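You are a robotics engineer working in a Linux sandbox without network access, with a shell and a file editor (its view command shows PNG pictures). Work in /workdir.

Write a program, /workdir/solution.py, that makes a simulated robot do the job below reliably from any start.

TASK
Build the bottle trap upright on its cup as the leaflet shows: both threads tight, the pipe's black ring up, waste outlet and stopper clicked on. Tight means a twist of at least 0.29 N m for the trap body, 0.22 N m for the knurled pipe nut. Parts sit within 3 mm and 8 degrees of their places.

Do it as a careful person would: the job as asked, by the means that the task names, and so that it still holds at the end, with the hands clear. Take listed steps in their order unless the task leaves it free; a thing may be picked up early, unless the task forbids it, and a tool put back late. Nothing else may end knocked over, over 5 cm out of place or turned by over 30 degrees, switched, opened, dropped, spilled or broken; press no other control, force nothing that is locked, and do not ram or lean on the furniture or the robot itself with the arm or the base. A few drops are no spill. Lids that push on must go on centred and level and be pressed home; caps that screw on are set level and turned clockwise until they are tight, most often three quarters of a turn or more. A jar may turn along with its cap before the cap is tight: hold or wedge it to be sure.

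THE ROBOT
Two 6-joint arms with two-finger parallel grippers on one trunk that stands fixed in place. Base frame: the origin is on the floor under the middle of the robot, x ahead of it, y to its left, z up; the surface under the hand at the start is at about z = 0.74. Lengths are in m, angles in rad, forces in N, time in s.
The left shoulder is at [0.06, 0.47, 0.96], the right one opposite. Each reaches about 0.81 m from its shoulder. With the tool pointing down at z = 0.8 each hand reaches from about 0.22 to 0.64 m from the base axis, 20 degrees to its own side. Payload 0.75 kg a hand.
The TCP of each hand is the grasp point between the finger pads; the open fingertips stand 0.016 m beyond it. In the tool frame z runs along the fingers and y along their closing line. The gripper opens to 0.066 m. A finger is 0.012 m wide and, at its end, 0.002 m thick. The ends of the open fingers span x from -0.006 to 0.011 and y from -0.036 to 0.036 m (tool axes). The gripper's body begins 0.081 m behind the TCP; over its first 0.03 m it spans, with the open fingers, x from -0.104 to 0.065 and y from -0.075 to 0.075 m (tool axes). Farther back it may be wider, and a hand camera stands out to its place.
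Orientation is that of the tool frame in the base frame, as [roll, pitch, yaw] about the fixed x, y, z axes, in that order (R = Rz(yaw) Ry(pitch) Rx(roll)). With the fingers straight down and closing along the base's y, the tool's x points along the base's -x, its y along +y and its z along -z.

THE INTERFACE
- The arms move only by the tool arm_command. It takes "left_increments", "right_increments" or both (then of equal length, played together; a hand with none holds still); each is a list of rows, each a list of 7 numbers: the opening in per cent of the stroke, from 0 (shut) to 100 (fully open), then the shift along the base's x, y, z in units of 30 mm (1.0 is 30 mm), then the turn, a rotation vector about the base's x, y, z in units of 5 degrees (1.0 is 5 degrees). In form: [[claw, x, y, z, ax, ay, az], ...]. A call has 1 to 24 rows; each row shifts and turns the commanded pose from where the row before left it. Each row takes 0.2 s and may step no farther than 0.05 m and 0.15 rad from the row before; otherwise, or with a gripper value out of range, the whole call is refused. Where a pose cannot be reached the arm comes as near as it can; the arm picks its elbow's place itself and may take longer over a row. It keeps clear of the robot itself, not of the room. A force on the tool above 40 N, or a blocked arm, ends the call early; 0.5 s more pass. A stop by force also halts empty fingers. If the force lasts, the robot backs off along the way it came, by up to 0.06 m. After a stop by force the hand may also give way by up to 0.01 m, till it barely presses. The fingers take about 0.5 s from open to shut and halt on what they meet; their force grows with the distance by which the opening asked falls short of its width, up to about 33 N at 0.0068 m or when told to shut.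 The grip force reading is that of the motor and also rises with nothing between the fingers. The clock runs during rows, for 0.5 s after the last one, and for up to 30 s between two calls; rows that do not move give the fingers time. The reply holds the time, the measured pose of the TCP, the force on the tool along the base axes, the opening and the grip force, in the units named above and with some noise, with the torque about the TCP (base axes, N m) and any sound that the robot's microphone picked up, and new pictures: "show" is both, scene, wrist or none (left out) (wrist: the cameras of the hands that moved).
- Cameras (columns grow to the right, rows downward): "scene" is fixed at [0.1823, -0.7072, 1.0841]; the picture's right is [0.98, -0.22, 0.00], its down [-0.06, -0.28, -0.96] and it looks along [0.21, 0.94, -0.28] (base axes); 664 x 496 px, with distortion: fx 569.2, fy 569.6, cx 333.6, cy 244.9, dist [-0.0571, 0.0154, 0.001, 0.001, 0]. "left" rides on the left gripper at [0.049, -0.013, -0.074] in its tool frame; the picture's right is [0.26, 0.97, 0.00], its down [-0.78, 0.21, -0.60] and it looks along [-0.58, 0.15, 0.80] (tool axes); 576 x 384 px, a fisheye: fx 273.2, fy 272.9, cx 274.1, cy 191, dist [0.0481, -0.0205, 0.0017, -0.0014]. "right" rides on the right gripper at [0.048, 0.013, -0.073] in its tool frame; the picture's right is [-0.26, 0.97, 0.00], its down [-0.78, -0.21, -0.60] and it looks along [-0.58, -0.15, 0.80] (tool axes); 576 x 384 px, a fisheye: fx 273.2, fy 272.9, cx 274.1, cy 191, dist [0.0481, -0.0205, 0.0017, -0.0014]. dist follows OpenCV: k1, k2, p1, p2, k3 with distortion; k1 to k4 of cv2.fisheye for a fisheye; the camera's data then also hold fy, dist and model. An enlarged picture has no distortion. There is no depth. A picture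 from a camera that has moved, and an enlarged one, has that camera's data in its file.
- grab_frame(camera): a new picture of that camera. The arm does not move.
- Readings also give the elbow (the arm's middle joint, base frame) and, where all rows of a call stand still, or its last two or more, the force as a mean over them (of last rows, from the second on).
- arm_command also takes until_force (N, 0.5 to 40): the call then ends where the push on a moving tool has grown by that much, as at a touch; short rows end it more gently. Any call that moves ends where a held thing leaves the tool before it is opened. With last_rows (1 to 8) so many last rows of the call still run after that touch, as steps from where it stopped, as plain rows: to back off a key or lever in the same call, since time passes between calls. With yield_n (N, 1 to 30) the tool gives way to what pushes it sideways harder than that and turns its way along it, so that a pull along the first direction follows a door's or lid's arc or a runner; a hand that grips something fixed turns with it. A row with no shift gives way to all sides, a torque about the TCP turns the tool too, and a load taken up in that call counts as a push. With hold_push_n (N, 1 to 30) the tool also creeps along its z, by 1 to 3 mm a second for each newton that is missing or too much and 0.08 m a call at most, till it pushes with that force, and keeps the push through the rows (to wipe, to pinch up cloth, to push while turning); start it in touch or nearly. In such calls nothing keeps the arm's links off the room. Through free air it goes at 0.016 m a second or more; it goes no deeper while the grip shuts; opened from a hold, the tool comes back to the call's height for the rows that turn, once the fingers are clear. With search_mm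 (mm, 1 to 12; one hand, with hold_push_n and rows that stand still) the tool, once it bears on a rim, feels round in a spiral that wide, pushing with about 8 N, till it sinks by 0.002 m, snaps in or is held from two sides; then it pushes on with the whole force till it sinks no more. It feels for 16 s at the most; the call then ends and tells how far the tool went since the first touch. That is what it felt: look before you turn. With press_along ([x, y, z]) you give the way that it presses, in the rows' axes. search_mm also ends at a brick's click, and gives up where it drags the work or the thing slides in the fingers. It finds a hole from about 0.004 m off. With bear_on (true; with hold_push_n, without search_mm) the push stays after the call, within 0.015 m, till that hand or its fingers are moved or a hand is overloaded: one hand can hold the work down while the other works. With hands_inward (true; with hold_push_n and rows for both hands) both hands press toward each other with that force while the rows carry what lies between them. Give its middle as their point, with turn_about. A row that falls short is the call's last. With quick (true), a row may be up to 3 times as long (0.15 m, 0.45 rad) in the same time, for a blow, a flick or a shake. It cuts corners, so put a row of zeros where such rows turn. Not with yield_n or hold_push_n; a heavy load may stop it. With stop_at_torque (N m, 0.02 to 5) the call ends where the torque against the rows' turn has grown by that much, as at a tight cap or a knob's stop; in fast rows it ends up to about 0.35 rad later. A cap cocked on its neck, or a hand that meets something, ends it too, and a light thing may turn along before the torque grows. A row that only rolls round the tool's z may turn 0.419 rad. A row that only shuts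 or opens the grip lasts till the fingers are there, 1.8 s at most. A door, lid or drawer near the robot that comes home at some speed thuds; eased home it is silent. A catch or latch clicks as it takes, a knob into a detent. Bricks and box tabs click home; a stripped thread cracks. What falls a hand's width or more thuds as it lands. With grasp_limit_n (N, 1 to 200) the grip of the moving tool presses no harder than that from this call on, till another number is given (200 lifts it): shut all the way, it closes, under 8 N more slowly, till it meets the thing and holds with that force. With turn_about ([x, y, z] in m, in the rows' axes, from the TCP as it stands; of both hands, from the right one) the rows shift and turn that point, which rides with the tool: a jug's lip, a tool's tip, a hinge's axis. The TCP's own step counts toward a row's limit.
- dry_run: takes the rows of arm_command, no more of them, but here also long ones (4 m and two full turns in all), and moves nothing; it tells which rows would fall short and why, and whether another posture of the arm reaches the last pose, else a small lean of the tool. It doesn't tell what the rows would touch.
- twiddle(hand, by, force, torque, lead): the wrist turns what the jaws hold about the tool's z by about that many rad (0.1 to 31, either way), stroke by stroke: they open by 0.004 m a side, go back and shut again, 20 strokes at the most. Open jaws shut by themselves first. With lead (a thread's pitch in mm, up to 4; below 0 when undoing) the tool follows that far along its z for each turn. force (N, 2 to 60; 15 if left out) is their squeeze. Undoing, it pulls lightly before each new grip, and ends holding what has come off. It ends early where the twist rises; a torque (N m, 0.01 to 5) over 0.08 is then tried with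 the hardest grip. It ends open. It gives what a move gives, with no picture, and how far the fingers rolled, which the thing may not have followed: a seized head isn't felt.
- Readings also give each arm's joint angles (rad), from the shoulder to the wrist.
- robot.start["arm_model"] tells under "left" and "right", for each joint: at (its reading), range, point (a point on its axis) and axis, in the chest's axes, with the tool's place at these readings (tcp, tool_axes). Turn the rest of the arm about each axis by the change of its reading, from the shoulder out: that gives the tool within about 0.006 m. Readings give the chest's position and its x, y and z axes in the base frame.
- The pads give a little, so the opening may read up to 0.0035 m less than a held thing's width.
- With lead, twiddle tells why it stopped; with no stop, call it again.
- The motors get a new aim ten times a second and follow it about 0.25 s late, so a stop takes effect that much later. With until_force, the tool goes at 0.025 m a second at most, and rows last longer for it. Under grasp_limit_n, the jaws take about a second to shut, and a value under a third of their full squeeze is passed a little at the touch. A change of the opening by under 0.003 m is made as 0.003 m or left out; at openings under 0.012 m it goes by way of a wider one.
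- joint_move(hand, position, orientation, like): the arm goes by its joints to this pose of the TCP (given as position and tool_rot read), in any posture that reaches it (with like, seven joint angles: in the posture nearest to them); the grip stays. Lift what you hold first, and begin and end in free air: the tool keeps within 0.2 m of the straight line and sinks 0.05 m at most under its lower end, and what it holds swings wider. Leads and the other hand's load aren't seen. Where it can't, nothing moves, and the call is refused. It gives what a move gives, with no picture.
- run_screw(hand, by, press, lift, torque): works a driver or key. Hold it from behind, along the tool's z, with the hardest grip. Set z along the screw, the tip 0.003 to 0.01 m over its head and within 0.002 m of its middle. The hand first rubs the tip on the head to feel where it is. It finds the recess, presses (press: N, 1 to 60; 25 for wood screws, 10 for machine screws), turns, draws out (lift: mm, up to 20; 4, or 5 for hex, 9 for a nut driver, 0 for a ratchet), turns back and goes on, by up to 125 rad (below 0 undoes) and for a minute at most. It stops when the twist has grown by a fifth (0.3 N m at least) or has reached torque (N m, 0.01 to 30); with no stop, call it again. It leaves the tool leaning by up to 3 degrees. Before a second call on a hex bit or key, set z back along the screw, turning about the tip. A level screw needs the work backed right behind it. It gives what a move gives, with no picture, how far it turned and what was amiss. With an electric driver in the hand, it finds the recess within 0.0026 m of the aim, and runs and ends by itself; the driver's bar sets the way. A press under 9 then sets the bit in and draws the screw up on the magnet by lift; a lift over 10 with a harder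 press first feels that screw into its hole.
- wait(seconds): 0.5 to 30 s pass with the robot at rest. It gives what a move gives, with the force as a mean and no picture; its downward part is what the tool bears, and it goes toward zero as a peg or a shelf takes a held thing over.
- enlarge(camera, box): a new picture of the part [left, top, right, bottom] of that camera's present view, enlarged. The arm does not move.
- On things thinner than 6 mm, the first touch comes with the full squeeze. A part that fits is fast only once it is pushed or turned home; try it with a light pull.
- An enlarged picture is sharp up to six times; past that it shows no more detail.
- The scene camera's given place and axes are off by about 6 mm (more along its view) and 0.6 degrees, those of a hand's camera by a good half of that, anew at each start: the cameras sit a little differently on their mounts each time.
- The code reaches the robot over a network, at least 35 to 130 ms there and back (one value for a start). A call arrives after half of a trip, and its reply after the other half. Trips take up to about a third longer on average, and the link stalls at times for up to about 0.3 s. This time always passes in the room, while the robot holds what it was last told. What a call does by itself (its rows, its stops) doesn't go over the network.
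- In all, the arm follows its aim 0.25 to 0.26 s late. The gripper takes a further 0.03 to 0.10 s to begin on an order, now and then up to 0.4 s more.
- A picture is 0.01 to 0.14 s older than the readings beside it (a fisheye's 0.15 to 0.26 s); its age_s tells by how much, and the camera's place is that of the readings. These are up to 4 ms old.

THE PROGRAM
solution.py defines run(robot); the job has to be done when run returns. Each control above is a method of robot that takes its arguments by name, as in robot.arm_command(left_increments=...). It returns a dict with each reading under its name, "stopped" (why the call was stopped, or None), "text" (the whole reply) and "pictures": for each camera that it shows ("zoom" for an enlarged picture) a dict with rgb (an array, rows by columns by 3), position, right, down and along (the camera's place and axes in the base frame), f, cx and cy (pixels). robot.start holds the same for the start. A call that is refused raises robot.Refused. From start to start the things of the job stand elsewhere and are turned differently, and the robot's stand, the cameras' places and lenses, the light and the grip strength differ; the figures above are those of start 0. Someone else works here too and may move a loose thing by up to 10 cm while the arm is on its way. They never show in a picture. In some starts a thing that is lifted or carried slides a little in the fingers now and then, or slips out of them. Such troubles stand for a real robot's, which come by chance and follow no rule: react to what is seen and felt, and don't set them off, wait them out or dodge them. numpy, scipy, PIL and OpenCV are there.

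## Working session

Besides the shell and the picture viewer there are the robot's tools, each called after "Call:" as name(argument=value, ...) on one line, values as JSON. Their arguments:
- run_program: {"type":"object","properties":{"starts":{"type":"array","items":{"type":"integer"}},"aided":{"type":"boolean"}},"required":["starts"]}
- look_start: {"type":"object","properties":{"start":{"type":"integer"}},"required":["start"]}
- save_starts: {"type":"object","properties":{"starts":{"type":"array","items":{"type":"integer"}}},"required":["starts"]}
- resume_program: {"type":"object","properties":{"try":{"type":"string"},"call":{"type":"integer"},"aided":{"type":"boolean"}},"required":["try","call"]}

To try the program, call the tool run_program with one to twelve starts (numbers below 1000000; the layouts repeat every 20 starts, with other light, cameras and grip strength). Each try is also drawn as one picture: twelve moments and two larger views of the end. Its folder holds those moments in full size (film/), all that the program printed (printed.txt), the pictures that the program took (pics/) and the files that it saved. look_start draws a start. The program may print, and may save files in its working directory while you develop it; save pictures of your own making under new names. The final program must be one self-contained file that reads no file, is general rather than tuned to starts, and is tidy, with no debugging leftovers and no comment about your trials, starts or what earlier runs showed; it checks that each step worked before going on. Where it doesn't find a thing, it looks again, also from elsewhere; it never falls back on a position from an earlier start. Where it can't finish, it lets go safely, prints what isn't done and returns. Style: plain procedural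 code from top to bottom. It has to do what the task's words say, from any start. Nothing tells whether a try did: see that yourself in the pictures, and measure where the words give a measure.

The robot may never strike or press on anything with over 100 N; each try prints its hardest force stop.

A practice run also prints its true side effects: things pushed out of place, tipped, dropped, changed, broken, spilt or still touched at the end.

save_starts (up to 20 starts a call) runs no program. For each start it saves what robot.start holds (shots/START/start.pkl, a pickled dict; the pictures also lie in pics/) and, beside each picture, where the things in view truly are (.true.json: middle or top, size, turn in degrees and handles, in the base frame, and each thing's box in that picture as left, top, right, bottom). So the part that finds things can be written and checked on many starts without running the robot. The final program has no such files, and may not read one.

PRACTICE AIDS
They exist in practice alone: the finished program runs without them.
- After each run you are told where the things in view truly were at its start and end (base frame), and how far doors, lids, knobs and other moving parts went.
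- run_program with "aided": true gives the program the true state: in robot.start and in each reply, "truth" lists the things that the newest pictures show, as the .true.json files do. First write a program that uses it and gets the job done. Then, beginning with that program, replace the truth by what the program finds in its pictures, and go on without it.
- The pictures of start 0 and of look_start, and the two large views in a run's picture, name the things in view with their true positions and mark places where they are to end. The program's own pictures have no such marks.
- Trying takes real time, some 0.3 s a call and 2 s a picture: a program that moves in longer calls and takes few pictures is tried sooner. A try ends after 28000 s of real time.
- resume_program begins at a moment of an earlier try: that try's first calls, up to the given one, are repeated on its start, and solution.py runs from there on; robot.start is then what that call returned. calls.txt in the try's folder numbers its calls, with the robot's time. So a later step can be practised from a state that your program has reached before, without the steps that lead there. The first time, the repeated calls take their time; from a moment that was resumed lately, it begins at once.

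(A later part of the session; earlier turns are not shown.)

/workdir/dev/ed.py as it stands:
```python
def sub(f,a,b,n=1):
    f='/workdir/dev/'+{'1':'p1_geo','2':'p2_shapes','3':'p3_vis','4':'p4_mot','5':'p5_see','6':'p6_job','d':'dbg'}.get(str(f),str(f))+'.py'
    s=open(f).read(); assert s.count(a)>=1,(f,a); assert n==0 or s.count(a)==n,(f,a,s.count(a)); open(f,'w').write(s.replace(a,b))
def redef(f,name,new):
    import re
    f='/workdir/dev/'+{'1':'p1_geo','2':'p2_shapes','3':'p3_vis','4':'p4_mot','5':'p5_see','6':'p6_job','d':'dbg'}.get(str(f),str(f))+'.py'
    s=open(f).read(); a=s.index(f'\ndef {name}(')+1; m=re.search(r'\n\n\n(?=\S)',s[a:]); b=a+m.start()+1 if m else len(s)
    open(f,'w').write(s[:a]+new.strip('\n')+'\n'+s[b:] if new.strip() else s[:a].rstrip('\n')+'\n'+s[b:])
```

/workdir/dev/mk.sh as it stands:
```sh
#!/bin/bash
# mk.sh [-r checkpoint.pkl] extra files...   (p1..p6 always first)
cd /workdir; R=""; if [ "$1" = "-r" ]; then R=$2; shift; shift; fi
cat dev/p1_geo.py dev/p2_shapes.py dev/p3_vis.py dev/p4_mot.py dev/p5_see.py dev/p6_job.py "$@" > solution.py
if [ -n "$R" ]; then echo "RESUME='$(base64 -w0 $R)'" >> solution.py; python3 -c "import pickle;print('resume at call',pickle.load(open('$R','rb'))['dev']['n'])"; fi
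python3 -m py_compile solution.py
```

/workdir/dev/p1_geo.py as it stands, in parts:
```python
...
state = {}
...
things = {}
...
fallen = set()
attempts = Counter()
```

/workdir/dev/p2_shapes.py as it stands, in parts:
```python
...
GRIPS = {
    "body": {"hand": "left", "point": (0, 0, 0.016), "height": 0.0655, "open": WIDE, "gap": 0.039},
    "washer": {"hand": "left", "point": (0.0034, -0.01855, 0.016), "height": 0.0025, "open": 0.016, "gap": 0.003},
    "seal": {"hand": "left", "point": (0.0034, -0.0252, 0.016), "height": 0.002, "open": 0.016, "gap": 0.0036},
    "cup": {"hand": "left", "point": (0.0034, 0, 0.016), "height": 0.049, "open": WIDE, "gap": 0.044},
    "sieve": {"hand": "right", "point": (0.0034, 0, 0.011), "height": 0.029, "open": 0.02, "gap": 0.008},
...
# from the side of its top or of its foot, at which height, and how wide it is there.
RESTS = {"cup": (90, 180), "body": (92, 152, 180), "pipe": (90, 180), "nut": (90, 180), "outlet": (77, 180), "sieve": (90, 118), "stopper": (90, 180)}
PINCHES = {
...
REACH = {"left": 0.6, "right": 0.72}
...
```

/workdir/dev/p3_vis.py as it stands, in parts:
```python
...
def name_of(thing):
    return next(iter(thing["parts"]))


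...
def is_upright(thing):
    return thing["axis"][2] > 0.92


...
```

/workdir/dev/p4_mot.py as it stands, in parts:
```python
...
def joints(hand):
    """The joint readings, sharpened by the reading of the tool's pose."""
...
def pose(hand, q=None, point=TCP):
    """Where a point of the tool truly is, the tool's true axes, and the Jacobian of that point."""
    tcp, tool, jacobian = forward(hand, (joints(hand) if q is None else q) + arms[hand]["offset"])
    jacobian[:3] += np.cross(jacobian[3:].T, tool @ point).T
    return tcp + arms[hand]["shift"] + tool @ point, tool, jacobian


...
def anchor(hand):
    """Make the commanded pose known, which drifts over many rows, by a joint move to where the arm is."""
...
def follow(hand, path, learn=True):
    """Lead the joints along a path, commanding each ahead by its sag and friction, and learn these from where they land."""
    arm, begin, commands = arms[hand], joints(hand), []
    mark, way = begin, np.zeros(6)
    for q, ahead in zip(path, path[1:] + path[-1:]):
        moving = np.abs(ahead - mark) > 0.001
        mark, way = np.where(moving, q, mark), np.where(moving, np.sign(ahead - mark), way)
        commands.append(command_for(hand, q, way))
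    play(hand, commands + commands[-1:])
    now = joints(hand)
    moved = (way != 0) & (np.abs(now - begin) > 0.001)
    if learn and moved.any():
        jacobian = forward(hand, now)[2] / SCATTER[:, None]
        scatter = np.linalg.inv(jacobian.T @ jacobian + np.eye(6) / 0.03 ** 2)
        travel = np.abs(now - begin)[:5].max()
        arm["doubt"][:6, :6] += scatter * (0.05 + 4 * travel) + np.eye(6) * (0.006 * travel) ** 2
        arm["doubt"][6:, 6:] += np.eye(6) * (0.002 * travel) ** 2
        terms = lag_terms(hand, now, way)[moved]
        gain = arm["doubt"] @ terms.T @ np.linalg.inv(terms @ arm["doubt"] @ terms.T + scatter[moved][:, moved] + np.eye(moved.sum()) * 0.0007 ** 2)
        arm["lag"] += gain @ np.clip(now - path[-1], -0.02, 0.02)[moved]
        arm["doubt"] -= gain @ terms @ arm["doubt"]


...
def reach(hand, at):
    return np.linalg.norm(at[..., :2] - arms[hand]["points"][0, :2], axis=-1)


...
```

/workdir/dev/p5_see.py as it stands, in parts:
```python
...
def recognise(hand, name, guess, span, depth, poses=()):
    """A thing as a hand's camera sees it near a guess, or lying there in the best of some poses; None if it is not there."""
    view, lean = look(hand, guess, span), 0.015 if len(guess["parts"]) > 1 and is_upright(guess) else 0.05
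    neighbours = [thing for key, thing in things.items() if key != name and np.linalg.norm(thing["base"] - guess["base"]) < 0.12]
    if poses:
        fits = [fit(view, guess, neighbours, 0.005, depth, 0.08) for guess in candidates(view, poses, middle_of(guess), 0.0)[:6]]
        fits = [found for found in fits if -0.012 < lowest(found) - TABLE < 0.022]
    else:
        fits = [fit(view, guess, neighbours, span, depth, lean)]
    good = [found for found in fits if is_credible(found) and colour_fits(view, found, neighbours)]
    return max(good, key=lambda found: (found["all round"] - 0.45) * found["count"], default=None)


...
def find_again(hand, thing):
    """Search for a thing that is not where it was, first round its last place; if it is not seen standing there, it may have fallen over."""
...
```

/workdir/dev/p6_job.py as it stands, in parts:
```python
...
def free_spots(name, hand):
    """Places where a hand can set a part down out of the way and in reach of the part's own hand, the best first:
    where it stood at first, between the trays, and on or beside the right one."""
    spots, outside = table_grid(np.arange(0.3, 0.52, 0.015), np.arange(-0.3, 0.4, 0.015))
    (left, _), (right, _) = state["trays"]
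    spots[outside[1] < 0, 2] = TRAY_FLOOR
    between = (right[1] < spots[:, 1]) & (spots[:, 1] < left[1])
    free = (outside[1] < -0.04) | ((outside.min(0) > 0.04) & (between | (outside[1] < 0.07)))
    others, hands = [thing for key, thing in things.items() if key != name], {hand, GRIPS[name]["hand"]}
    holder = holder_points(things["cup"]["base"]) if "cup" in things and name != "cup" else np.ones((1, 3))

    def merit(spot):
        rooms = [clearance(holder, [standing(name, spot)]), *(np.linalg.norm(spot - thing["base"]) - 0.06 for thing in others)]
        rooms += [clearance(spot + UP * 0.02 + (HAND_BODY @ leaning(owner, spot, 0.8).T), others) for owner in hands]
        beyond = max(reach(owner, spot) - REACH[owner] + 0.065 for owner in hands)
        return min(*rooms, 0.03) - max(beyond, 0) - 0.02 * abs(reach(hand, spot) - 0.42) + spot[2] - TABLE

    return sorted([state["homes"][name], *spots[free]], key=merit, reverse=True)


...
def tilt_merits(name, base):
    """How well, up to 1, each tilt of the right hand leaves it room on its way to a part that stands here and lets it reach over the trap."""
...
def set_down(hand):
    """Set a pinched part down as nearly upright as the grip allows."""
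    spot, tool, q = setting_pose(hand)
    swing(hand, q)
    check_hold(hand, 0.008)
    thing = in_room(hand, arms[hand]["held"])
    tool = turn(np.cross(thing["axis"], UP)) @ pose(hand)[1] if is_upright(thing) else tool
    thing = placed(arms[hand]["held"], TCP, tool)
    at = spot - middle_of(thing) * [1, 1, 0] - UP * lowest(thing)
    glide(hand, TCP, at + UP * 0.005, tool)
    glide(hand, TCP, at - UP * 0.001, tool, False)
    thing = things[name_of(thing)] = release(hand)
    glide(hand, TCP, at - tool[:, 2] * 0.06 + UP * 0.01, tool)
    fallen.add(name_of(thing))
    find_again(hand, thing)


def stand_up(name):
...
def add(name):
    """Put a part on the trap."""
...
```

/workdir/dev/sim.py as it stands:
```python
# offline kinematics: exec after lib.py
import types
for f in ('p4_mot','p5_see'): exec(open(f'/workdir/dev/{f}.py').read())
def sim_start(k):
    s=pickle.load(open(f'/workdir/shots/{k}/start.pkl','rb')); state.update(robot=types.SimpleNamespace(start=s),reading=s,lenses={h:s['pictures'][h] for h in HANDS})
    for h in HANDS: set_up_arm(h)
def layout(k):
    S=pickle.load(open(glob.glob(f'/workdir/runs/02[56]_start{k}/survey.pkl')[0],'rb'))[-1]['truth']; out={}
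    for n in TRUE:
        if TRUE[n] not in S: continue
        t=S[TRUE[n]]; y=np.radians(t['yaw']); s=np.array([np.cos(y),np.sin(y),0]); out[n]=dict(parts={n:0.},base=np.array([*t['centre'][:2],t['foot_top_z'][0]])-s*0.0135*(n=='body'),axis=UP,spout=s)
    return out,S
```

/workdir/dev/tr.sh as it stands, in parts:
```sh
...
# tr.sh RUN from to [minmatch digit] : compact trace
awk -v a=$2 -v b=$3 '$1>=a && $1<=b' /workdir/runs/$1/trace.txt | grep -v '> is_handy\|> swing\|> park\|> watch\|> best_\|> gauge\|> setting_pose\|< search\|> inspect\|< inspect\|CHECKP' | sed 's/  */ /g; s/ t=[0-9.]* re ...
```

```bash
cd /workdir; cat > /tmp/ed7.py <<'E'
exec(open('/workdir/dev/ed.py').read())
sub(5,'(found["all round"] - 0.45) * found["count"]','(found["all round"] - 0.3) * found["count"]')
sub(2,'"stopper": (90, 180)}','"stopper": (28, 90, 180)}')
sub(4,'''    now = joints(hand)
    moved =''','''    now = joints(hand)
    if learn and np.linalg.norm(pose(hand, now)[0] - pose(hand, path[-1])[0]) > 0.016:
        anchor(hand)
        raise RuntimeError(f"the {hand} hand is blocked")
    moved =''')
redef(6,'is_handy','''
def ease_at(name, base):
    """How well, up to 1, a part's own hand can take it where it stands here."""
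    hand = GRIPS[name]["hand"]
    if reach(hand, base) > REACH[hand]:
        return -math.inf
    return max(tilt_merits(name, base).values()) if hand == "right" else 1


def is_handy(name):
    """Whether a part stands upright where its own hand can take it well, or as well as can be had."""
    ease = ease_at(name, things[name]["base"]) if is_upright(things[name]) else -math.inf
    return ease > 0.65 or ease > max(0.2, ease_at(name, free_spots(name, GRIPS[name]["hand"])[0]) - 0.2) or ease > 0 and attempts[name, "set down"] > 1
''')
sub(6,'''    return sorted([state["homes"][name], *spots[free]], key=merit, reverse=True)
''','''    spots = sorted([state["homes"][name], *spots[free]], key=merit, reverse=True)
    return sorted(spots[:60], key=lambda spot: ease_at(name, spot) < 0.7) + spots[60:]
''')
sub(6,'''    fallen.add(name_of(thing))
    find_again(hand, thing)
''','''    fallen.add(name_of(thing))
    attempts[name_of(thing), "set down"] += 1
    find_again(hand, thing)
''')
E
python3 /tmp/ed7.py; cat dev/x13.py | head -50; cat dev/lib.py
```

```text
# offline: pinch and setting plans for fallen parts
exec(open('/workdir/dev/lib.py').read()); exec(open('/workdir/dev/sim.py').read()); exec(open('/workdir/dev/p6_job.py').read())
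import time; rng=np.random.default_rng(int(sys.argv[1])); ORDER=['cup','seal','body','pipe','washer','nut','outlet','sieve','stopper']
def setup(k,name):
    sim_start(k); L,S=layout(k); things.clear(); things.update(L); attempts.clear()
    state['trays']=[(np.r_[S[n]['centre'][:2],TRAY_RIM],np.array([heading(np.radians(S[n]['yaw'])+np.pi/2),heading(np.radians(S[n]['yaw']))])) for n in('brown trap tray','brown waste tray')]
    state['homes']={n:t['base'] for n,t in L.items()}
    if name!='cup':
        site=choose_site(()); on=ORDER[:ORDER.index(name)]
        for n in on: things.pop(n,None)
        things['cup']={'parts':{n:0 if n=='cup' else FITS_AT[n]['home'] for n in on},'base':site,'axis':UP}
    return L
if len(sys.argv)<3: print('max reach',{n:round(max(reach(GRIPS[n]['hand'],setup(k,'cup')[n]['base']) for k in range(20) if n in layout(k)[0]),3) for n in GRIPS})
for name in PINCHES:
  for tilt in RESTS[name]:
    out=[]
    for trial in range(6):
        k=int(rng.integers(20)); L=setup(k,name)
        if name not in L: continue
        P=[p for p in rest_poses({name:0.}) if abs(np.degrees(np.arccos(np.clip(p['axis'][2],-1,1)))-tilt)<1]; things.pop(name)
        while True:
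            s=rng.random(); c=L[name]['base']*(1-s)+np.array([0.34,0.12,0])*s+rng.normal(0,0.05,3); p=P[rng.integers(len(P))]; p={**p,'base':p['base']+c*[1,1,0]}
            if c[0]>0.24 and clearance(np.array([middle_of(p)]),things.values())>0.04: break
        things[name]=p; s=''
        try:
            for it in range(4):
                hand,grip,tool,q=best_pinch(name); t=things.pop(name); at=pinch_place(t,grip['height'],tool)-tool@PINCH_POINT
                arms[hand]['held']=placed(t,-tool.T@at,tool.T); spot,tool2,q2=setting_pose(hand); t=placed(arms[hand]['held'],TCP,tool2); arms[hand]['held']=None
                T=np.degrees(np.arccos(min(1,t['axis'][2]))); s+=f"{hand[0]}{np.degrees(np.arccos(-tool[2,2])):.0f}>{T:.0f} "
                if T<15 or (name=='stopper' and T<80) or (name=='nut' and T<65): break
                P2=min([p for p in rest_poses({name:0.}) if 0.9>p['axis'][2]>-0.3],key=lambda p:-p['axis']@t['axis']); things[name]={**P2,'base':P2['base']+spot*[1,1,0]}
        except LookupError as e: s+='FAIL '+str(e)[-22:]+f' {(c[:2]*1e3).round()}'
        out.append(s)
    print(name,tilt,' | '.join(out),flush=True)
# dev loader: exec this to get the program's functions plus helpers
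import sys,pickle,json,os,glob; sys.path.insert(0,'/workdir/dev')
from sheet import sheet
from param_shapes import SYM,TRUE,FIXED
NAME={v:k for k,v in TRUE.items()}
for f in ('p1_geo','p2_shapes','p3_vis'):
    if os.path.exists(f'/workdir/dev/{f}.py'): exec(open(f'/workdir/dev/{f}.py').read())
np.set_printoptions(precision=2, suppress=True, linewidth=220)
def nominal(h):
    s=-1 if h=='left' else 1
    return np.array([48.4,12.8*s,-74.1])/1e3,nearest_rotation(np.array([[-0.2555*s,0.9667,0],[-0.776,-0.2055*s,-0.596],[-0.5765,-0.1525*s,0.803]]).T)
def overlay(view,things,sc=1,crop=None):
    im=cv2.resize(view['rgb'][...,::-1].copy(),None,fx=sc,fy=sc,interpolation=cv2.INTER_CUBIC); allp=[]
    for k,t in enumerate(things):
        pts,_=outline(view,t,0.0015,[o for o in things if o is not t]); px=(project(view,pts)+0.5)*sc-0.5; allp.append(px)
        for u,v in px: cv2.circle(im,(int(u*16),int(v*16)),14,[(0,0,255),(0,200,0),(255,0,255)][k%3],-1,cv2.LINE_AA,4)
    if crop and len(px:=np.vstack(allp)):
        c=(px.min(0)+px.max(0))/2; r=int((px.max(0)-px.min(0)).max()/2+12*sc); im=cv2.getRectSubPix(im,(2*r,2*r),(float(c[0]),float(c[1])))
    return im
def pose_of(r,h): return np.array(r[h+'_position']),Rotation.from_euler('xyz',r[h+'_tool_rot']).as_matrix()
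def hand_view(pic,r,h,eye):
    p,R=pose_of(r,h); g=r[h+'_finger_gap']
    return make_view(pic,p+R@eye,R@nominal(h)[1],[(p+R[:,1]*s*g/2,R*[1,s,1]) for s in (-1,1)])
```

```bash
cd /workdir; timeout 250 python3 dev/x13.py 1 x 2>&1 | cut -c1-200; dev/mk.sh dev/dbg.py
```

```text
cup 90 FAIL 'grip' [362.  55.] | FAIL 'grip' [387. 150.] | FAIL 'grip' [351. 142.] | FAIL 'grip' [410. 116.] | FAIL 'grip' [483. 163.] | FAIL 'grip' [342. 189.]
cup 180 FAIL 'grip' [349. 184.] | FAIL 'grip' [408.  77.] | FAIL 'grip' [323. 117.] | FAIL 'grip' [389. 131.] | FAIL 'grip' [380. 116.] | FAIL 'grip' [445.  23.]
body 92 FAIL 'grip' [374. 232.] | FAIL 'grip' [277. 164.] | FAIL 'grip' [452. 314.] | FAIL 'grip' [444. 360.] | FAIL 'grip' [404. 258.] | FAIL 'grip' [390. 144.]
body 152 FAIL 'grip' [352. 193.] | FAIL 'grip' [449. 428.] | FAIL 'grip' [440. 219.] | FAIL 'grip' [254. 221.] | FAIL 'grip' [474. 285.] | FAIL 'grip' [323. 141.]
body 180 FAIL 'grip' [303. 145.] | FAIL 'grip' [479. 303.] | FAIL 'grip' [399. 253.] | FAIL 'grip' [552. 293.] | FAIL 'grip' [366. 168.] | FAIL 'grip' [382. 237.]
pipe 90 FAIL 'grip' [365. -47.] | FAIL 'grip' [466.  72.] | FAIL 'grip' [342. 164.] | FAIL 'grip' [274. -11.] | FAIL 'grip' [591. -83.] | FAIL 'grip' [474.  36.]
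pipe 180 FAIL 'grip' [397. -27.] | FAIL 'grip' [364. 131.] | FAIL 'grip' [401.  92.] | FAIL 'grip' [414.  19.] | FAIL 'grip' [429. -25.] | FAIL 'grip' [370.  21.]
nut 90 FAIL re no hand can take it [376.  -2.] | FAIL 'grip' [313.   9.] | FAIL 'grip' [306. -68.] | FAIL 'grip' [263. -49.] | FAIL 'grip' [402.  -8.] | FAIL 'grip' [316.  -8.]
nut 180 FAIL 'grip' [404.   4.] | FAIL 'grip' [287.  71.] | FAIL 'grip' [269. -19.] | FAIL 'grip' [257.  36.] | FAIL 'grip' [372.  19.] | FAIL 'grip' [280. 120.]
outlet 77 FAIL re no hand can take it [372.  17.] | FAIL 'grip' [387.  59.] | FAIL 'grip' [ 514. -110.] | FAIL 'grip' [ 498. -192.] | FAIL 'grip' [323. 179.] | FAIL 'grip' [424.  11.]
outlet 180 FAIL 'grip' [336.  80.] | FAIL 'grip' [445. 103.] | FAIL 'grip' [396.   9.] | FAIL 'grip' [411.   5.] | FAIL 'grip' [ 498. -126.] | FAIL 'grip' [450. -53.]
sieve 90 FAIL 'grip' [440. -99.] | FAIL 'grip' [457. -17.] | FAIL 'grip' [396.  50.] | FAIL 'grip' [313.  94.] | FAIL 'grip' [438.  44.] | FAIL 'grip' [346. 160.]
sieve 118 FAIL 'grip' [412. -34.] | FAIL 'grip' [417. -63.] | FAIL 'grip' [451. -73.] | FAIL 'grip' [329.  83.] | FAIL 'grip' [450.  79.] | FAIL 'grip' [401. 119.]
stopper 28 FAIL 'grip' [271.  24.] | FAIL 'grip' [410.  -0.] | FAIL 'grip' [298. -62.] | FAIL 'grip' [320.  -3.] | FAIL 'grip' [391. 139.] | FAIL 'grip' [321.   2.]
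stopper 90 FAIL 'grip' [357.  14.] | FAIL 'grip' [345. -90.] | FAIL 'grip' [329. 196.] | FAIL 'grip' [417.  -6.] | FAIL 'grip' [322. -37.] | FAIL 'grip' [ 260. -148.]
```

```bash
cd /workdir; sed -i "s/arms\[hand\]\['held'\]=placed(t,-tool.T@at,tool.T); spot/arms[hand]['grip']=grip; arms[hand]['held']=placed(t,-tool.T@at,tool.T); spot/" dev/x13.py; (timeout 1500 python3 dev/x13.py 1 x > /tmp/x13.out 2>&1 &) ; sleep 100; cut -c1-200 /tmp/x13.out
```

```text
cup 90 l40>0  | l40>0  | l35>0  | l40>0  | l15>14  | l35>0 
cup 180 l50>71 l25>0  | l50>71 l35>0  | l50>71 l35>0  | l55>74 l35>0  | l50>71 l35>0  | l50>71 l35>0 
body 92 l25>0  | l25>0  | l25>0  | l25>0  | l25>0  | l25>0 
body 152 l35>60 l25>0  | l40>55 l25>0  | l55>48 l25>0  | l45>50 l25>0  | l40>55 l25>0  | l55>48 l20>0 
body 180 l55>75 l25>0  | l50>72 l25>0  | l50>72 l25>0  | l50>72 l25>0  | l50>72 l20>0  | l50>72 l25>0 
pipe 90 r25>0  | r40>0  | l30>0  | r10>0  | r35>71 r20>0  | r35>0 
```

Call:
run_program(starts=[45,50,53,55,56,57,58,59,46,48,51,54], aided=true)

```text
start 45: the program ran to its end; ended at 923 s after 513 calls; force stops 0; side effects: none; picture: runs/038_start45/film.png
truly, at the start (base frame, m): trap cup middle [0.413, 0.019, 0.77], turned -123.0 degrees; cup seal middle [0.282, 0.209, 0.755], turned -88.0 degrees; inlet pipe middle [0.456, -0.144, 0.795], turned -87.0 degrees; pipe washer middle [0.329, 0.291, 0.756], turned -88.0 degrees; hair sieve middle [0.372, -0.148, 0.762], turned -87.0 degrees; trap body middle [0.44, 0.265, 0.783], turned -88.0 degrees; knurled pipe nut middle [0.287, -0.152, 0.755], turned -87.0 degrees; waste outlet middle [0.415, -0.231, 0.765], turned -87.0 degrees; mushroom stopper middle [0.32, -0.236, 0.755], turned -87.0 degrees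; brown trap tray middle [0.365, 0.252, 0.746], turned -88.0 degrees; brown waste tray middle [0.368, -0.189, 0.745], turned -87.0 degrees; bottle trap leaflet middle [0.648, -0.014, 0.873], turned -92.0 degrees
truly, at the end (base frame, m): trap cup middle [0.316, 0.079, 0.77], turned 78.0 degrees; cup seal middle [0.316, 0.079, 0.788], turned 110.0 degrees; inlet pipe middle [0.316, 0.079, 0.859], turned -58.0 degrees; pipe washer middle [0.317, 0.079, 0.869], turned -109.0 degrees; hair sieve middle [0.316, 0.08, 0.929], turned -67.0 degrees; trap body middle [0.317, 0.094, 0.828], turned 87.0 degrees; knurled pipe nut middle [0.316, 0.079, 0.866], turned -76.0 degrees; waste outlet middle [0.316, 0.079, 0.915], turned -55.0 degrees; mushroom stopper middle [0.316, 0.08, 0.948], turned -65.0 degrees; brown trap tray middle [0.365, 0.252, 0.746], turned -88.0 degrees; brown waste tray middle [0.368, -0.189, 0.745], turned -87.0 degrees
The bottle trap is built.
real 1650

start 50: the program ran to its end; ended at 907 s after 504 calls; force stops 0; side effects: none; picture: runs/038_start50/film.png
truly, at the start (base frame, m): trap cup middle [0.416, 0.237, 0.77], turned -103.0 degrees; cup seal middle [0.335, 0.432, 0.755], turned -96.0 degrees; inlet pipe middle [0.518, 0.03, 0.795], turned -92.0 degrees; pipe washer middle [0.393, 0.506, 0.756], turned -96.0 degrees; hair sieve middle [0.433, 0.034, 0.762], turned -92.0 degrees; trap body middle [0.499, 0.464, 0.783], turned -96.0 degrees; knurled pipe nut middle [0.348, 0.037, 0.755], turned -92.0 degrees; waste outlet middle [0.47, -0.053, 0.765], turned -92.0 degrees; mushroom stopper middle [0.375, -0.049, 0.755], turned -92.0 degrees; brown waste tray middle [0.427, -0.006, 0.745], turned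 -92.0 degrees; brown trap tray middle [0.424, 0.462, 0.746], turned -96.0 degrees; bottle trap leaflet middle [0.746, 0.24, 0.873], turned -100.0 degrees
truly, at the end (base frame, m): trap cup middle [0.318, 0.138, 0.77], turned 112.0 degrees; cup seal middle [0.318, 0.139, 0.788], turned 96.0 degrees; inlet pipe middle [0.318, 0.139, 0.859], turned -70.0 degrees; pipe washer middle [0.318, 0.138, 0.869], turned -160.0 degrees; hair sieve middle [0.319, 0.138, 0.929], turned -78.0 degrees; trap body middle [0.319, 0.153, 0.828], turned 84.0 degrees; knurled pipe nut middle [0.318, 0.138, 0.866], turned -96.0 degrees; waste outlet middle [0.318, 0.139, 0.915], turned -71.0 degrees; mushroom stopper middle [0.319, 0.138, 0.948], turned -78.0 degrees; brown trap tray middle [0.424, 0.462, 0.746], turned -96.0 degrees; brown waste tray middle [0.427, -0.006, 0.745], turned -92.0 degrees
The bottle trap is built.
real 1699

start 53: the program ran to its end; ended at 962 s after 538 calls; force stops 0; side effects: none; picture: runs/038_start53/film.png
truly, at the start (base frame, m): trap cup middle [0.506, 0.132, 0.77], turned -73.0 degrees; cup seal middle [0.411, 0.3, 0.755], turned -85.0 degrees; inlet pipe middle [0.538, -0.046, 0.795], turned -80.0 degrees; pipe washer middle [0.455, 0.384, 0.756], turned -85.0 degrees; hair sieve middle [0.454, -0.06, 0.762], turned -80.0 degrees; trap body middle [0.567, 0.364, 0.783], turned -85.0 degrees; knurled pipe nut middle [0.37, -0.075, 0.755], turned -80.0 degrees; waste outlet middle [0.508, -0.137, 0.765], turned -80.0 degrees; mushroom stopper middle [0.415, -0.153, 0.755], turned -80.0 degrees; brown waste tray middle [0.456, -0.101, 0.745], turned -80.0 degrees; brown trap tray middle [0.493, 0.347,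 0.746], turned -85.0 degrees
truly, at the end (base frame, m): trap cup middle [0.33, 0.085, 0.77], turned 124.0 degrees; cup seal middle [0.33, 0.085, 0.788], turned 99.0 degrees; inlet pipe middle [0.33, 0.084, 0.859], turned -60.0 degrees; pipe washer middle [0.329, 0.084, 0.869], turned -124.0 degrees; hair sieve middle [0.331, 0.084, 0.929], turned -61.0 degrees; trap body middle [0.331, 0.099, 0.828], turned 84.0 degrees; knurled pipe nut middle [0.33, 0.085, 0.866], turned -73.0 degrees; waste outlet middle [0.33, 0.084, 0.915], turned -53.0 degrees; mushroom stopper middle [0.331, 0.084, 0.948], turned -58.0 degrees; brown trap tray middle [0.495, 0.35, 0.746], turned -85.0 degrees; brown waste tray middle [0.456, -0.101, 0.745], turned -80.0 degrees
The bottle trap is built.
real 1726

start 55: the program ran to its end; ended at 948 s after 514 calls; force stops 0; side effects: none; picture: runs/038_start55/film.png
truly, at the start (base frame, m): trap cup middle [0.377, 0.116, 0.77], turned -60.0 degrees; cup seal middle [0.298, 0.311, 0.755], turned -92.0 degrees; inlet pipe middle [0.466, -0.065, 0.795], turned -97.0 degrees; pipe washer middle [0.351, 0.389, 0.756], turned -92.0 degrees; hair sieve middle [0.382, -0.054, 0.762], turned -97.0 degrees; trap body middle [0.46, 0.355, 0.783], turned -92.0 degrees; knurled pipe nut middle [0.297, -0.044, 0.755], turned -97.0 degrees; waste outlet middle [0.41, -0.144, 0.765], turned -97.0 degrees; mushroom stopper middle [0.316, -0.132, 0.755], turned -97.0 degrees; brown waste tray middle [0.372, -0.093, 0.745], turned -97.0 degrees; brown trap tray middle [0.385, 0.347, 0.746], turned -92.0 degrees
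truly, at the end (base frame, m): trap cup middle [0.323, 0.077, 0.77], turned 155.0 degrees; cup seal middle [0.322, 0.076, 0.788], turned 104.0 degrees; inlet pipe middle [0.322, 0.077, 0.859], turned -72.0 degrees; pipe washer middle [0.323, 0.077, 0.869], turned -139.0 degrees; hair sieve middle [0.323, 0.077, 0.929], turned -85.0 degrees; trap body middle [0.325, 0.091, 0.828], turned 82.0 degrees; knurled pipe nut middle [0.323, 0.077, 0.866], turned -95.0 degrees; waste outlet middle [0.322, 0.077, 0.915], turned -79.0 degrees; mushroom stopper middle [0.323, 0.077, 0.948], turned -86.0 degrees; brown trap tray middle [0.385, 0.347, 0.746], turned -92.0 degrees; brown waste tray middle [0.371, -0.093, 0.745], turned -97.0 degrees
The bottle trap is built.
real 1703

start 56: the program ran to its end; ended at 1037 s after 563 calls; force stops 0; side effects: none; picture: runs/038_start56/film.png
truly, at the start (base frame, m): trap cup middle [0.416, 0.066, 0.77], turned -73.0 degrees; cup seal middle [0.275, 0.262, 0.755], turned -89.0 degrees; inlet pipe middle [0.45, -0.092, 0.795], turned -81.0 degrees; pipe washer middle [0.324, 0.343, 0.756], turned -89.0 degrees; hair sieve middle [0.366, -0.105, 0.762], turned -81.0 degrees; trap body middle [0.434, 0.314, 0.783], turned -89.0 degrees; knurled pipe nut middle [0.282, -0.118, 0.755], turned -81.0 degrees; waste outlet middle [0.418, -0.183, 0.765], turned -81.0 degrees; mushroom stopper middle [0.325, -0.198, 0.755], turned -81.0 degrees; brown waste tray middle [0.367, -0.145, 0.745], turned -81.0 degrees; brown trap tray middle [0.359, 0.303, 0.746], turned -89.0 degrees; bottle trap leaflet middle [0.676, 0.086, 0.873], turned -103.0 degrees
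truly, at the end (base frame, m): trap cup middle [0.318, 0.099, 0.77], turned 126.0 degrees; cup seal middle [0.319, 0.099, 0.788], turned 119.0 degrees; inlet pipe middle [0.319, 0.099, 0.859], turned -68.0 degrees; pipe washer middle [0.319, 0.099, 0.869], turned -79.0 degrees; hair sieve middle [0.318, 0.099, 0.929], turned -56.0 degrees; trap body middle [0.319, 0.113, 0.828], turned 86.0 degrees; knurled pipe nut middle [0.318, 0.099, 0.866], turned -82.0 degrees; waste outlet middle [0.319, 0.099, 0.915], turned -54.0 degrees; mushroom stopper middle [0.318, 0.099, 0.948], turned -61.0 degrees; brown trap tray middle [0.36, 0.303, 0.746], turned -89.0 degrees; brown waste tray middle [0.367, -0.145, 0.745], turned -81.0 degrees
The bottle trap is built.
real 1795

start 57: the program ran to its end; ended at 957 s after 528 calls; force stops 0; side effects: none; picture: runs/038_start57/film.png
truly, at the start (base frame, m): trap cup middle [0.443, 0.186, 0.77], turned -80.0 degrees; cup seal middle [0.314, 0.359, 0.755], turned -86.0 degrees; inlet pipe middle [0.499, 0.008, 0.795], turned -88.0 degrees; pipe washer middle [0.359, 0.442, 0.756], turned -86.0 degrees; hair sieve middle [0.414, 0.005, 0.762], turned -88.0 degrees; trap body middle [0.47, 0.42, 0.783], turned -86.0 degrees; knurled pipe nut middle [0.329, 0.002, 0.755], turned -88.0 degrees; waste outlet middle [0.457, -0.079, 0.765], turned -88.0 degrees; mushroom stopper middle [0.362, -0.082, 0.755], turned -88.0 degrees; brown waste tray middle [0.411, -0.035, 0.745], turned -88.0 degrees; brown trap tray middle [0.396, 0.404, 0.746], turned -86.0 degrees
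truly, at the end (base frame, m): trap cup middle [0.319, 0.093, 0.77], turned 129.0 degrees; cup seal middle [0.319, 0.094, 0.788], turned 98.0 degrees; inlet pipe middle [0.318, 0.093, 0.859], turned -64.0 degrees; pipe washer middle [0.318, 0.092, 0.869], turned -123.0 degrees; hair sieve middle [0.318, 0.093, 0.929], turned -73.0 degrees; trap body middle [0.32, 0.108, 0.828], turned 85.0 degrees; knurled pipe nut middle [0.319, 0.093, 0.866], turned -83.0 degrees; waste outlet middle [0.318, 0.093, 0.915], turned -66.0 degrees; mushroom stopper middle [0.318, 0.093, 0.948], turned -71.0 degrees; brown trap tray middle [0.396, 0.404, 0.746], turned -86.0 degrees; brown waste tray middle [0.411, -0.035, 0.745], turned -88.0 degrees
The bottle trap is built.
real 1713

start 58: the program ran to its end; ended at 1014 s after 546 calls; force stops 0; side effects: none; picture: runs/038_start58/film.png
truly, at the start (base frame, m): trap cup middle [0.423, 0.117, 0.77], turned -77.0 degrees; cup seal middle [0.296, 0.343, 0.755], turned -99.0 degrees; inlet pipe middle [0.447, -0.067, 0.795], turned -99.0 degrees; pipe washer middle [0.358, 0.413, 0.756], turned -99.0 degrees; hair sieve middle [0.363, -0.054, 0.762], turned -99.0 degrees; trap body middle [0.462, 0.367, 0.783], turned -99.0 degrees; knurled pipe nut middle [0.279, -0.041, 0.755], turned -99.0 degrees; waste outlet middle [0.39, -0.144, 0.765], turned -99.0 degrees; mushroom stopper middle [0.296, -0.129, 0.755], turned -99.0 degrees; brown waste tray middle [0.352, -0.093, 0.745], turned -99.0 degrees; brown trap tray middle [0.386, 0.368, 0.746], turned -99.0 degrees; bottle trap leaflet middle [0.688, 0.164, 0.873], turned -82.0 degrees
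truly, at the end (base frame, m): trap cup middle [0.32, 0.076, 0.77], turned 137.0 degrees; cup seal middle [0.32, 0.077, 0.788], turned 94.0 degrees; inlet pipe middle [0.32, 0.077, 0.859], turned -69.0 degrees; pipe washer middle [0.321, 0.077, 0.869], turned -129.0 degrees; hair sieve middle [0.32, 0.078, 0.929], turned -88.0 degrees; trap body middle [0.323, 0.091, 0.828], turned 81.0 degrees; knurled pipe nut middle [0.32, 0.076, 0.866], turned -93.0 degrees; waste outlet middle [0.32, 0.077, 0.915], turned -79.0 degrees; mushroom stopper middle [0.32, 0.078, 0.948], turned -90.0 degrees; brown trap tray middle [0.386, 0.368, 0.746], turned -99.0 degrees; brown waste tray middle [0.352, -0.093, 0.745], turned -99.0 degrees
The bottle trap is built.
real 1787

start 59: the program ran to its end; ended at 1066 s after 596 calls; force stops 0; side effects: none; picture: runs/038_start59/film.png
truly, at the start (base frame, m): trap cup middle [0.421, 0.113, 0.77], turned -74.0 degrees; cup seal middle [0.333, 0.288, 0.755], turned -99.0 degrees; inlet pipe middle [0.487, -0.127, 0.795], turned -92.0 degrees; pipe washer middle [0.395, 0.359, 0.756], turned -99.0 degrees; hair sieve middle [0.402, -0.123, 0.762], turned -92.0 degrees; trap body middle [0.499, 0.311, 0.783], turned -99.0 degrees; knurled pipe nut middle [0.317, -0.12, 0.755], turned -92.0 degrees; waste outlet middle [0.439, -0.21, 0.765], turned -92.0 degrees; mushroom stopper middle [0.344, -0.206, 0.755], turned -92.0 degrees; brown waste tray middle [0.396, -0.163, 0.745], turned -92.0 degrees; brown trap tray middle [0.423, 0.313, 0.746], turned -99.0 degrees
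truly, at the end (base frame, m): trap cup middle [0.301, 0.086, 0.77], turned 138.0 degrees; cup seal middle [0.301, 0.087, 0.788], turned -2.0 degrees; inlet pipe middle [0.301, 0.086, 0.859], turned -64.0 degrees; pipe washer middle [0.301, 0.085, 0.869], turned -143.0 degrees; hair sieve middle [0.3, 0.087, 0.929], turned -70.0 degrees; trap body middle [0.302, 0.1, 0.828], turned 85.0 degrees; knurled pipe nut middle [0.301, 0.086, 0.866], turned -80.0 degrees; waste outlet middle [0.301, 0.086, 0.915], turned -64.0 degrees; mushroom stopper middle [0.3, 0.087, 0.948], turned -70.0 degrees; brown waste tray middle [0.396, -0.163, 0.745], turned -92.0 degrees; brown trap tray middle [0.423, 0.313, 0.746], turned -99.0 degrees
The bottle trap is built.
real 1856

start 46: the program ran to its end; ended at 1013 s after 534 calls; force stops 0; side effects: none; picture: runs/038_start46/film.png
truly, at the start (base frame, m): trap cup middle [0.371, 0.116, 0.77], turned -103.0 degrees; cup seal middle [0.292, 0.266, 0.755], turned -91.0 degrees; inlet pipe middle [0.448, -0.119, 0.795], turned -85.0 degrees; pipe washer middle [0.344, 0.345, 0.756], turned -91.0 degrees; hair sieve middle [0.363, -0.126, 0.762], turned -85.0 degrees; trap body middle [0.453, 0.313, 0.783], turned -91.0 degrees; knurled pipe nut middle [0.279, -0.134, 0.755], turned -85.0 degrees; waste outlet middle [0.41, -0.208, 0.765], turned -85.0 degrees; mushroom stopper middle [0.316, -0.216, 0.755], turned -85.0 degrees; brown waste tray middle [0.362, -0.167, 0.745], turned -85.0 degrees; brown trap tray middle [0.378, 0.305, 0.746], turned -91.0 degrees; bottle trap leaflet middle [0.676, 0.147, 0.873], turned -84.0 degrees
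truly, at the end (base frame, m): trap cup middle [0.343, 0.085, 0.77], turned 102.0 degrees; cup seal middle [0.342, 0.085, 0.787], turned 98.0 degrees; inlet pipe middle [0.343, 0.084, 0.859], turned -67.0 degrees; pipe washer middle [0.343, 0.085, 0.869], turned -124.0 degrees; hair sieve middle [0.343, 0.084, 0.929], turned -70.0 degrees; trap body middle [0.344, 0.099, 0.828], turned 83.0 degrees; knurled pipe nut middle [0.343, 0.085, 0.866], turned -86.0 degrees; waste outlet middle [0.343, 0.084, 0.915], turned -59.0 degrees; mushroom stopper middle [0.343, 0.084, 0.948], turned -67.0 degrees; brown trap tray middle [0.378, 0.305, 0.746], turned -91.0 degrees; brown waste tray middle [0.362, -0.167, 0.745], turned -85.0 degrees; bottle trap leaflet middle [0.676, 0.147, 0.873], turned -84.0 degrees
The bottle trap is built.
real 1791

start 48: the program ran to its end; ended at 968 s after 515 calls; force stops 0; side effects: none; picture: runs/038_start48/film.png
truly, at the start (base frame, m): trap cup middle [0.449, 0.159, 0.77], turned -89.0 degrees; cup seal middle [0.311, 0.366, 0.755], turned -95.0 degrees; inlet pipe middle [0.508, 0.012, 0.795], turned -77.0 degrees; pipe washer middle [0.367, 0.441, 0.756], turned -95.0 degrees; hair sieve middle [0.425, -0.007, 0.762], turned -77.0 degrees; trap body middle [0.474, 0.403, 0.783], turned -95.0 degrees; knurled pipe nut middle [0.342, -0.025, 0.755], turned -77.0 degrees; waste outlet middle [0.483, -0.081, 0.765], turned -77.0 degrees; mushroom stopper middle [0.39, -0.102, 0.755], turned -77.0 degrees; brown trap tray middle [0.399, 0.399, 0.746], turned -95.0 degrees; brown waste tray middle [0.429, -0.047, 0.745], turned -77.0 degrees; bottle trap leaflet middle [0.731, 0.2, 0.873], turned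 -85.0 degrees
truly, at the end (base frame, m): trap cup middle [0.327, 0.082, 0.77], turned 123.0 degrees; cup seal middle [0.326, 0.082, 0.788], turned 104.0 degrees; inlet pipe middle [0.327, 0.081, 0.859], turned -67.0 degrees; pipe washer middle [0.327, 0.081, 0.869], turned -156.0 degrees; hair sieve middle [0.326, 0.081, 0.929], turned -65.0 degrees; trap body middle [0.328, 0.096, 0.828], turned 83.0 degrees; knurled pipe nut middle [0.327, 0.082, 0.866], turned -70.0 degrees; waste outlet middle [0.327, 0.081, 0.915], turned -55.0 degrees; mushroom stopper middle [0.326, 0.081, 0.948], turned -61.0 degrees; brown trap tray middle [0.399, 0.399, 0.746], turned -95.0 degrees; brown waste tray middle [0.429, -0.047, 0.745], turned -77.0 degrees
The bottle trap is built.
real 1687

start 51: the program ran to its end; ended at 949 s after 543 calls; force stops 0; side effects: none; picture: runs/038_start51/film.png
truly, at the start (base frame, m): trap cup middle [0.405, 0.213, 0.77], turned -73.0 degrees; cup seal middle [0.304, 0.437, 0.755], turned -97.0 degrees; inlet pipe middle [0.463, 0.02, 0.795], turned -111.0 degrees; pipe washer middle [0.362, 0.511, 0.756], turned -97.0 degrees; hair sieve middle [0.383, 0.049, 0.762], turned -111.0 degrees; trap body middle [0.468, 0.469, 0.783], turned -97.0 degrees; knurled pipe nut middle [0.304, 0.079, 0.755], turned -111.0 degrees; waste outlet middle [0.391, -0.044, 0.765], turned -111.0 degrees; mushroom stopper middle [0.302, -0.011, 0.755], turned -111.0 degrees; brown waste tray middle [0.364, 0.014, 0.745], turned -111.0 degrees; brown trap tray middle [0.393, 0.467, 0.746], turned -97.0 degrees; bottle trap leaflet middle [0.685, 0.179, 0.873], turned -82.0 degrees
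truly, at the end (base frame, m): trap cup middle [0.333, 0.168, 0.77], turned 153.0 degrees; cup seal middle [0.333, 0.168, 0.788], turned 95.0 degrees; inlet pipe middle [0.333, 0.168, 0.859], turned -91.0 degrees; pipe washer middle [0.333, 0.168, 0.869], turned -150.0 degrees; hair sieve middle [0.332, 0.168, 0.929], turned -101.0 degrees; trap body middle [0.334, 0.183, 0.828], turned 86.0 degrees; knurled pipe nut middle [0.333, 0.168, 0.866], turned -107.0 degrees; waste outlet middle [0.333, 0.168, 0.915], turned -96.0 degrees; mushroom stopper middle [0.332, 0.168, 0.948], turned -106.0 degrees; brown trap tray middle [0.393, 0.467, 0.746], turned -97.0 degrees; brown waste tray middle [0.364, 0.014, 0.745], turned -111.0 degrees; bottle trap leaflet middle [0.685, 0.179, 0.873], turned -82.0 degrees
The bottle trap is built.
real 1713

start 54: the program ran to its end; ended at 1022 s after 582 calls; force stops 0; side effects: none; picture: runs/038_start54/film.png
truly, at the start (base frame, m): trap cup middle [0.417, 0.163, 0.77], turned -66.0 degrees; cup seal middle [0.294, 0.388, 0.755], turned -100.0 degrees; inlet pipe middle [0.448, -0.011, 0.795], turned -90.0 degrees; pipe washer middle [0.357, 0.458, 0.756], turned -100.0 degrees; hair sieve middle [0.363, -0.011, 0.762], turned -90.0 degrees; trap body middle [0.46, 0.41, 0.783], turned -100.0 degrees; knurled pipe nut middle [0.278, -0.012, 0.755], turned -90.0 degrees; waste outlet middle [0.403, -0.096, 0.765], turned -90.0 degrees; mushroom stopper middle [0.308, -0.097, 0.755], turned -90.0 degrees; brown waste tray middle [0.358, -0.051, 0.745], turned -90.0 degrees; bottle trap leaflet middle [0.674, 0.2, 0.873], turned -88.0 degrees; brown trap tray middle [0.384, 0.413, 0.746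], turned -100.0 degrees
truly, at the end (base frame, m): trap cup middle [0.315, 0.097, 0.77], turned 146.0 degrees; cup seal middle [0.316, 0.097, 0.788], turned 83.0 degrees; inlet pipe middle [0.315, 0.097, 0.859], turned -67.0 degrees; trap body middle [0.317, 0.111, 0.828], turned 83.0 degrees; knurled pipe nut middle [0.315, 0.097, 0.866], turned -73.0 degrees; waste outlet middle [0.315, 0.097, 0.915], turned -72.0 degrees; mushroom stopper middle [0.315, 0.096, 0.948], turned -80.0 degrees; brown trap tray middle [0.384, 0.413, 0.746], turned -100.0 degrees; brown waste tray middle [0.358, -0.051, 0.745], turned -90.0 degrees; bottle trap leaflet middle [0.674, 0.2, 0.873], turned -88.0 degrees
The bottle trap is built.
real 1806
```

```bash
cd /workdir; mkdir -p dev/v038; cp dev/p[1-6]*.py dev/v038/; python3 dev/summ.py '038*'; cut -c1-200 /tmp/x13.out; grep "fit sieve\|fit washer" runs/038_start54/trace.txt | sed 's/  */ /g' | tail -3 | cut -c1-200
```

```text
038_start45 T0.56 T0.38
038_start46 T0.47 T0.37
038_start48 T0.43 T0.34
038_start50 T0.41 T0.35
038_start51 T0.46 T0.35
038_start53 72:STOP 5 (left hand): the held thing left the tool; the c 72:('the left arm was stopped: stopped in row 5 (left hand): the held thi 75:find(left,  T0.41 T0.36
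038_start54 48:find(left,  51:reapproach 78:STOP 5 (left hand): the held thing left the tool; the c 78:('the left arm was stopped: stopped in row 5 (left hand): the held thi 81:find(left,  T0.47 T0.34 534:find(left, 
038_start55 T0.41 T0.36
038_start56 65:STOP 12 (left hand): the held thing left the tool; the  65:['heard: thud', 'stopped in row 12  65:('the left arm was stopped: stopped in row 12 (left hand): the held th 69:find(left,  T0.42 T0.34 441:STOP 6 (right hand): the held thing left the tool; the  441:('the right arm was stopped: stopped in row 6 (right hand): the held t 445:find(right, 
038_start57 T0.42 T0.36
038_start58 T0.42 T0.36
038_start59 74:STOP 16 (left hand): the held thing left the tool; the  74:('the left arm was stopped: stopped in row 16 (left hand): the held th 86:find(left,  90:UNSEATED T0.49 T0.34 456:find(right,  460:reapproach 539:STOP 5 (right hand): the held thing left the tool; the  539:('the right arm was stopped: stopped in row 5 (right hand): the held t 543:find(right,  551:find(right,  554:reapproach
cup 90 l40>0  | l40>0  | l35>0  | l40>0  | l15>14  | l35>0 
cup 180 l50>71 l25>0  | l50>71 l35>0  | l50>71 l35>0  | l55>74 l35>0  | l50>71 l35>0  | l50>71 l35>0 
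body 92 l25>0  | l25>0  | l25>0  | l25>0  | l25>0  | l25>0 
body 152 l35>60 l25>0  | l40>55 l25>0  | l55>48 l25>0  | l45>50 l25>0  | l40>55 l25>0  | l55>48 l20>0 
body 180 l55>75 l25>0  | l50>72 l25>0  | l50>72 l25>0  | l50>72 l25>0  | l50>72 l20>0  | l50>72 l25>0 
pipe 90 r25>0  | r40>0  | l30>0  | r10>0  | r35>71 r20>0  | r35>0 
pipe 180 r55>75 r20>0  | l50>72 l10>43 l15>48 l20>53  | l50>72 l15>48 l20>53 l25>59  | r50>72 r20>0  | r50>72 r20>0  | r55>75 r30>0 
nut 90 FAIL re no hand can take it [376.  -2.] | r45>0  | r45>0  | r20>19  | r10>32  | r35>0 
nut 180 r40>84 r45>0  | r40>84 r40>0  | r45>86 r40>0  | r50>81 r45>0  | r25>99 r45>0  | l45>86 l10>45 
outlet 77 FAIL re no hand can take it [372.  17.] | l40>61 r25>0  | r25>0  | r25>0  | l25>0  | l45>0 
outlet 180 r45>85 r15>0  | r40>84 r15>0  | r55>76 r15>0  | r50>81 r15>0  | r50>81 r15>0  | r50>81 r15>0 
sieve 90 r25>17 r40>0  | l10>50 r40>0  | l5>50 l25>65 l25>69 l30>69  | l5>40 r40>0  | r45>0  | l40>0 
sieve 118 l20>48 r40>0  | r10>58 r40>0  | r50>24 r40>0  | l5>67 r40>0  | l45>29 l0>40 l5>46 l0>40  | l0>67 r40>0 
stopper 28 r15>0  | r5>0  | r0>0  | r10>0  | l20>0  | r30>0 
stopper 90 r50>0  | r50>0  | l40>0  | r50>0  | r35>0  | r50>0 
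stopper 180 r40>84 r35>0  | r40>84 r45>0  | r40>84 r45>0  | r40>84 r50>0  | r40>84 r50>0  | r40>84 r45>0 
 522 fit sieve base [320.5 97.3 929.2] moved [-0.3 1.5 -0.3] axis [-0.7 0.1] m 0.82 [sieve [315. 97. 928.] yaw -81.0 tilt 1 @522]
 528 fit sieve base [322.4 99.6 911.1] moved [ 1.5 3.1 -1. ] axis [-0.2 -0.2] m 0.93 [sieve [315. 97. 912.] yaw -81.0 tilt 0 @528]
 529 fit sieve base [323.6 93.2 911.1] moved [ 2.4 -4.8 -0.9] axis [0.1 0.4] m 0.91 [sieve [315. 97. 912.] yaw -81.0 tilt 0 @529]
```

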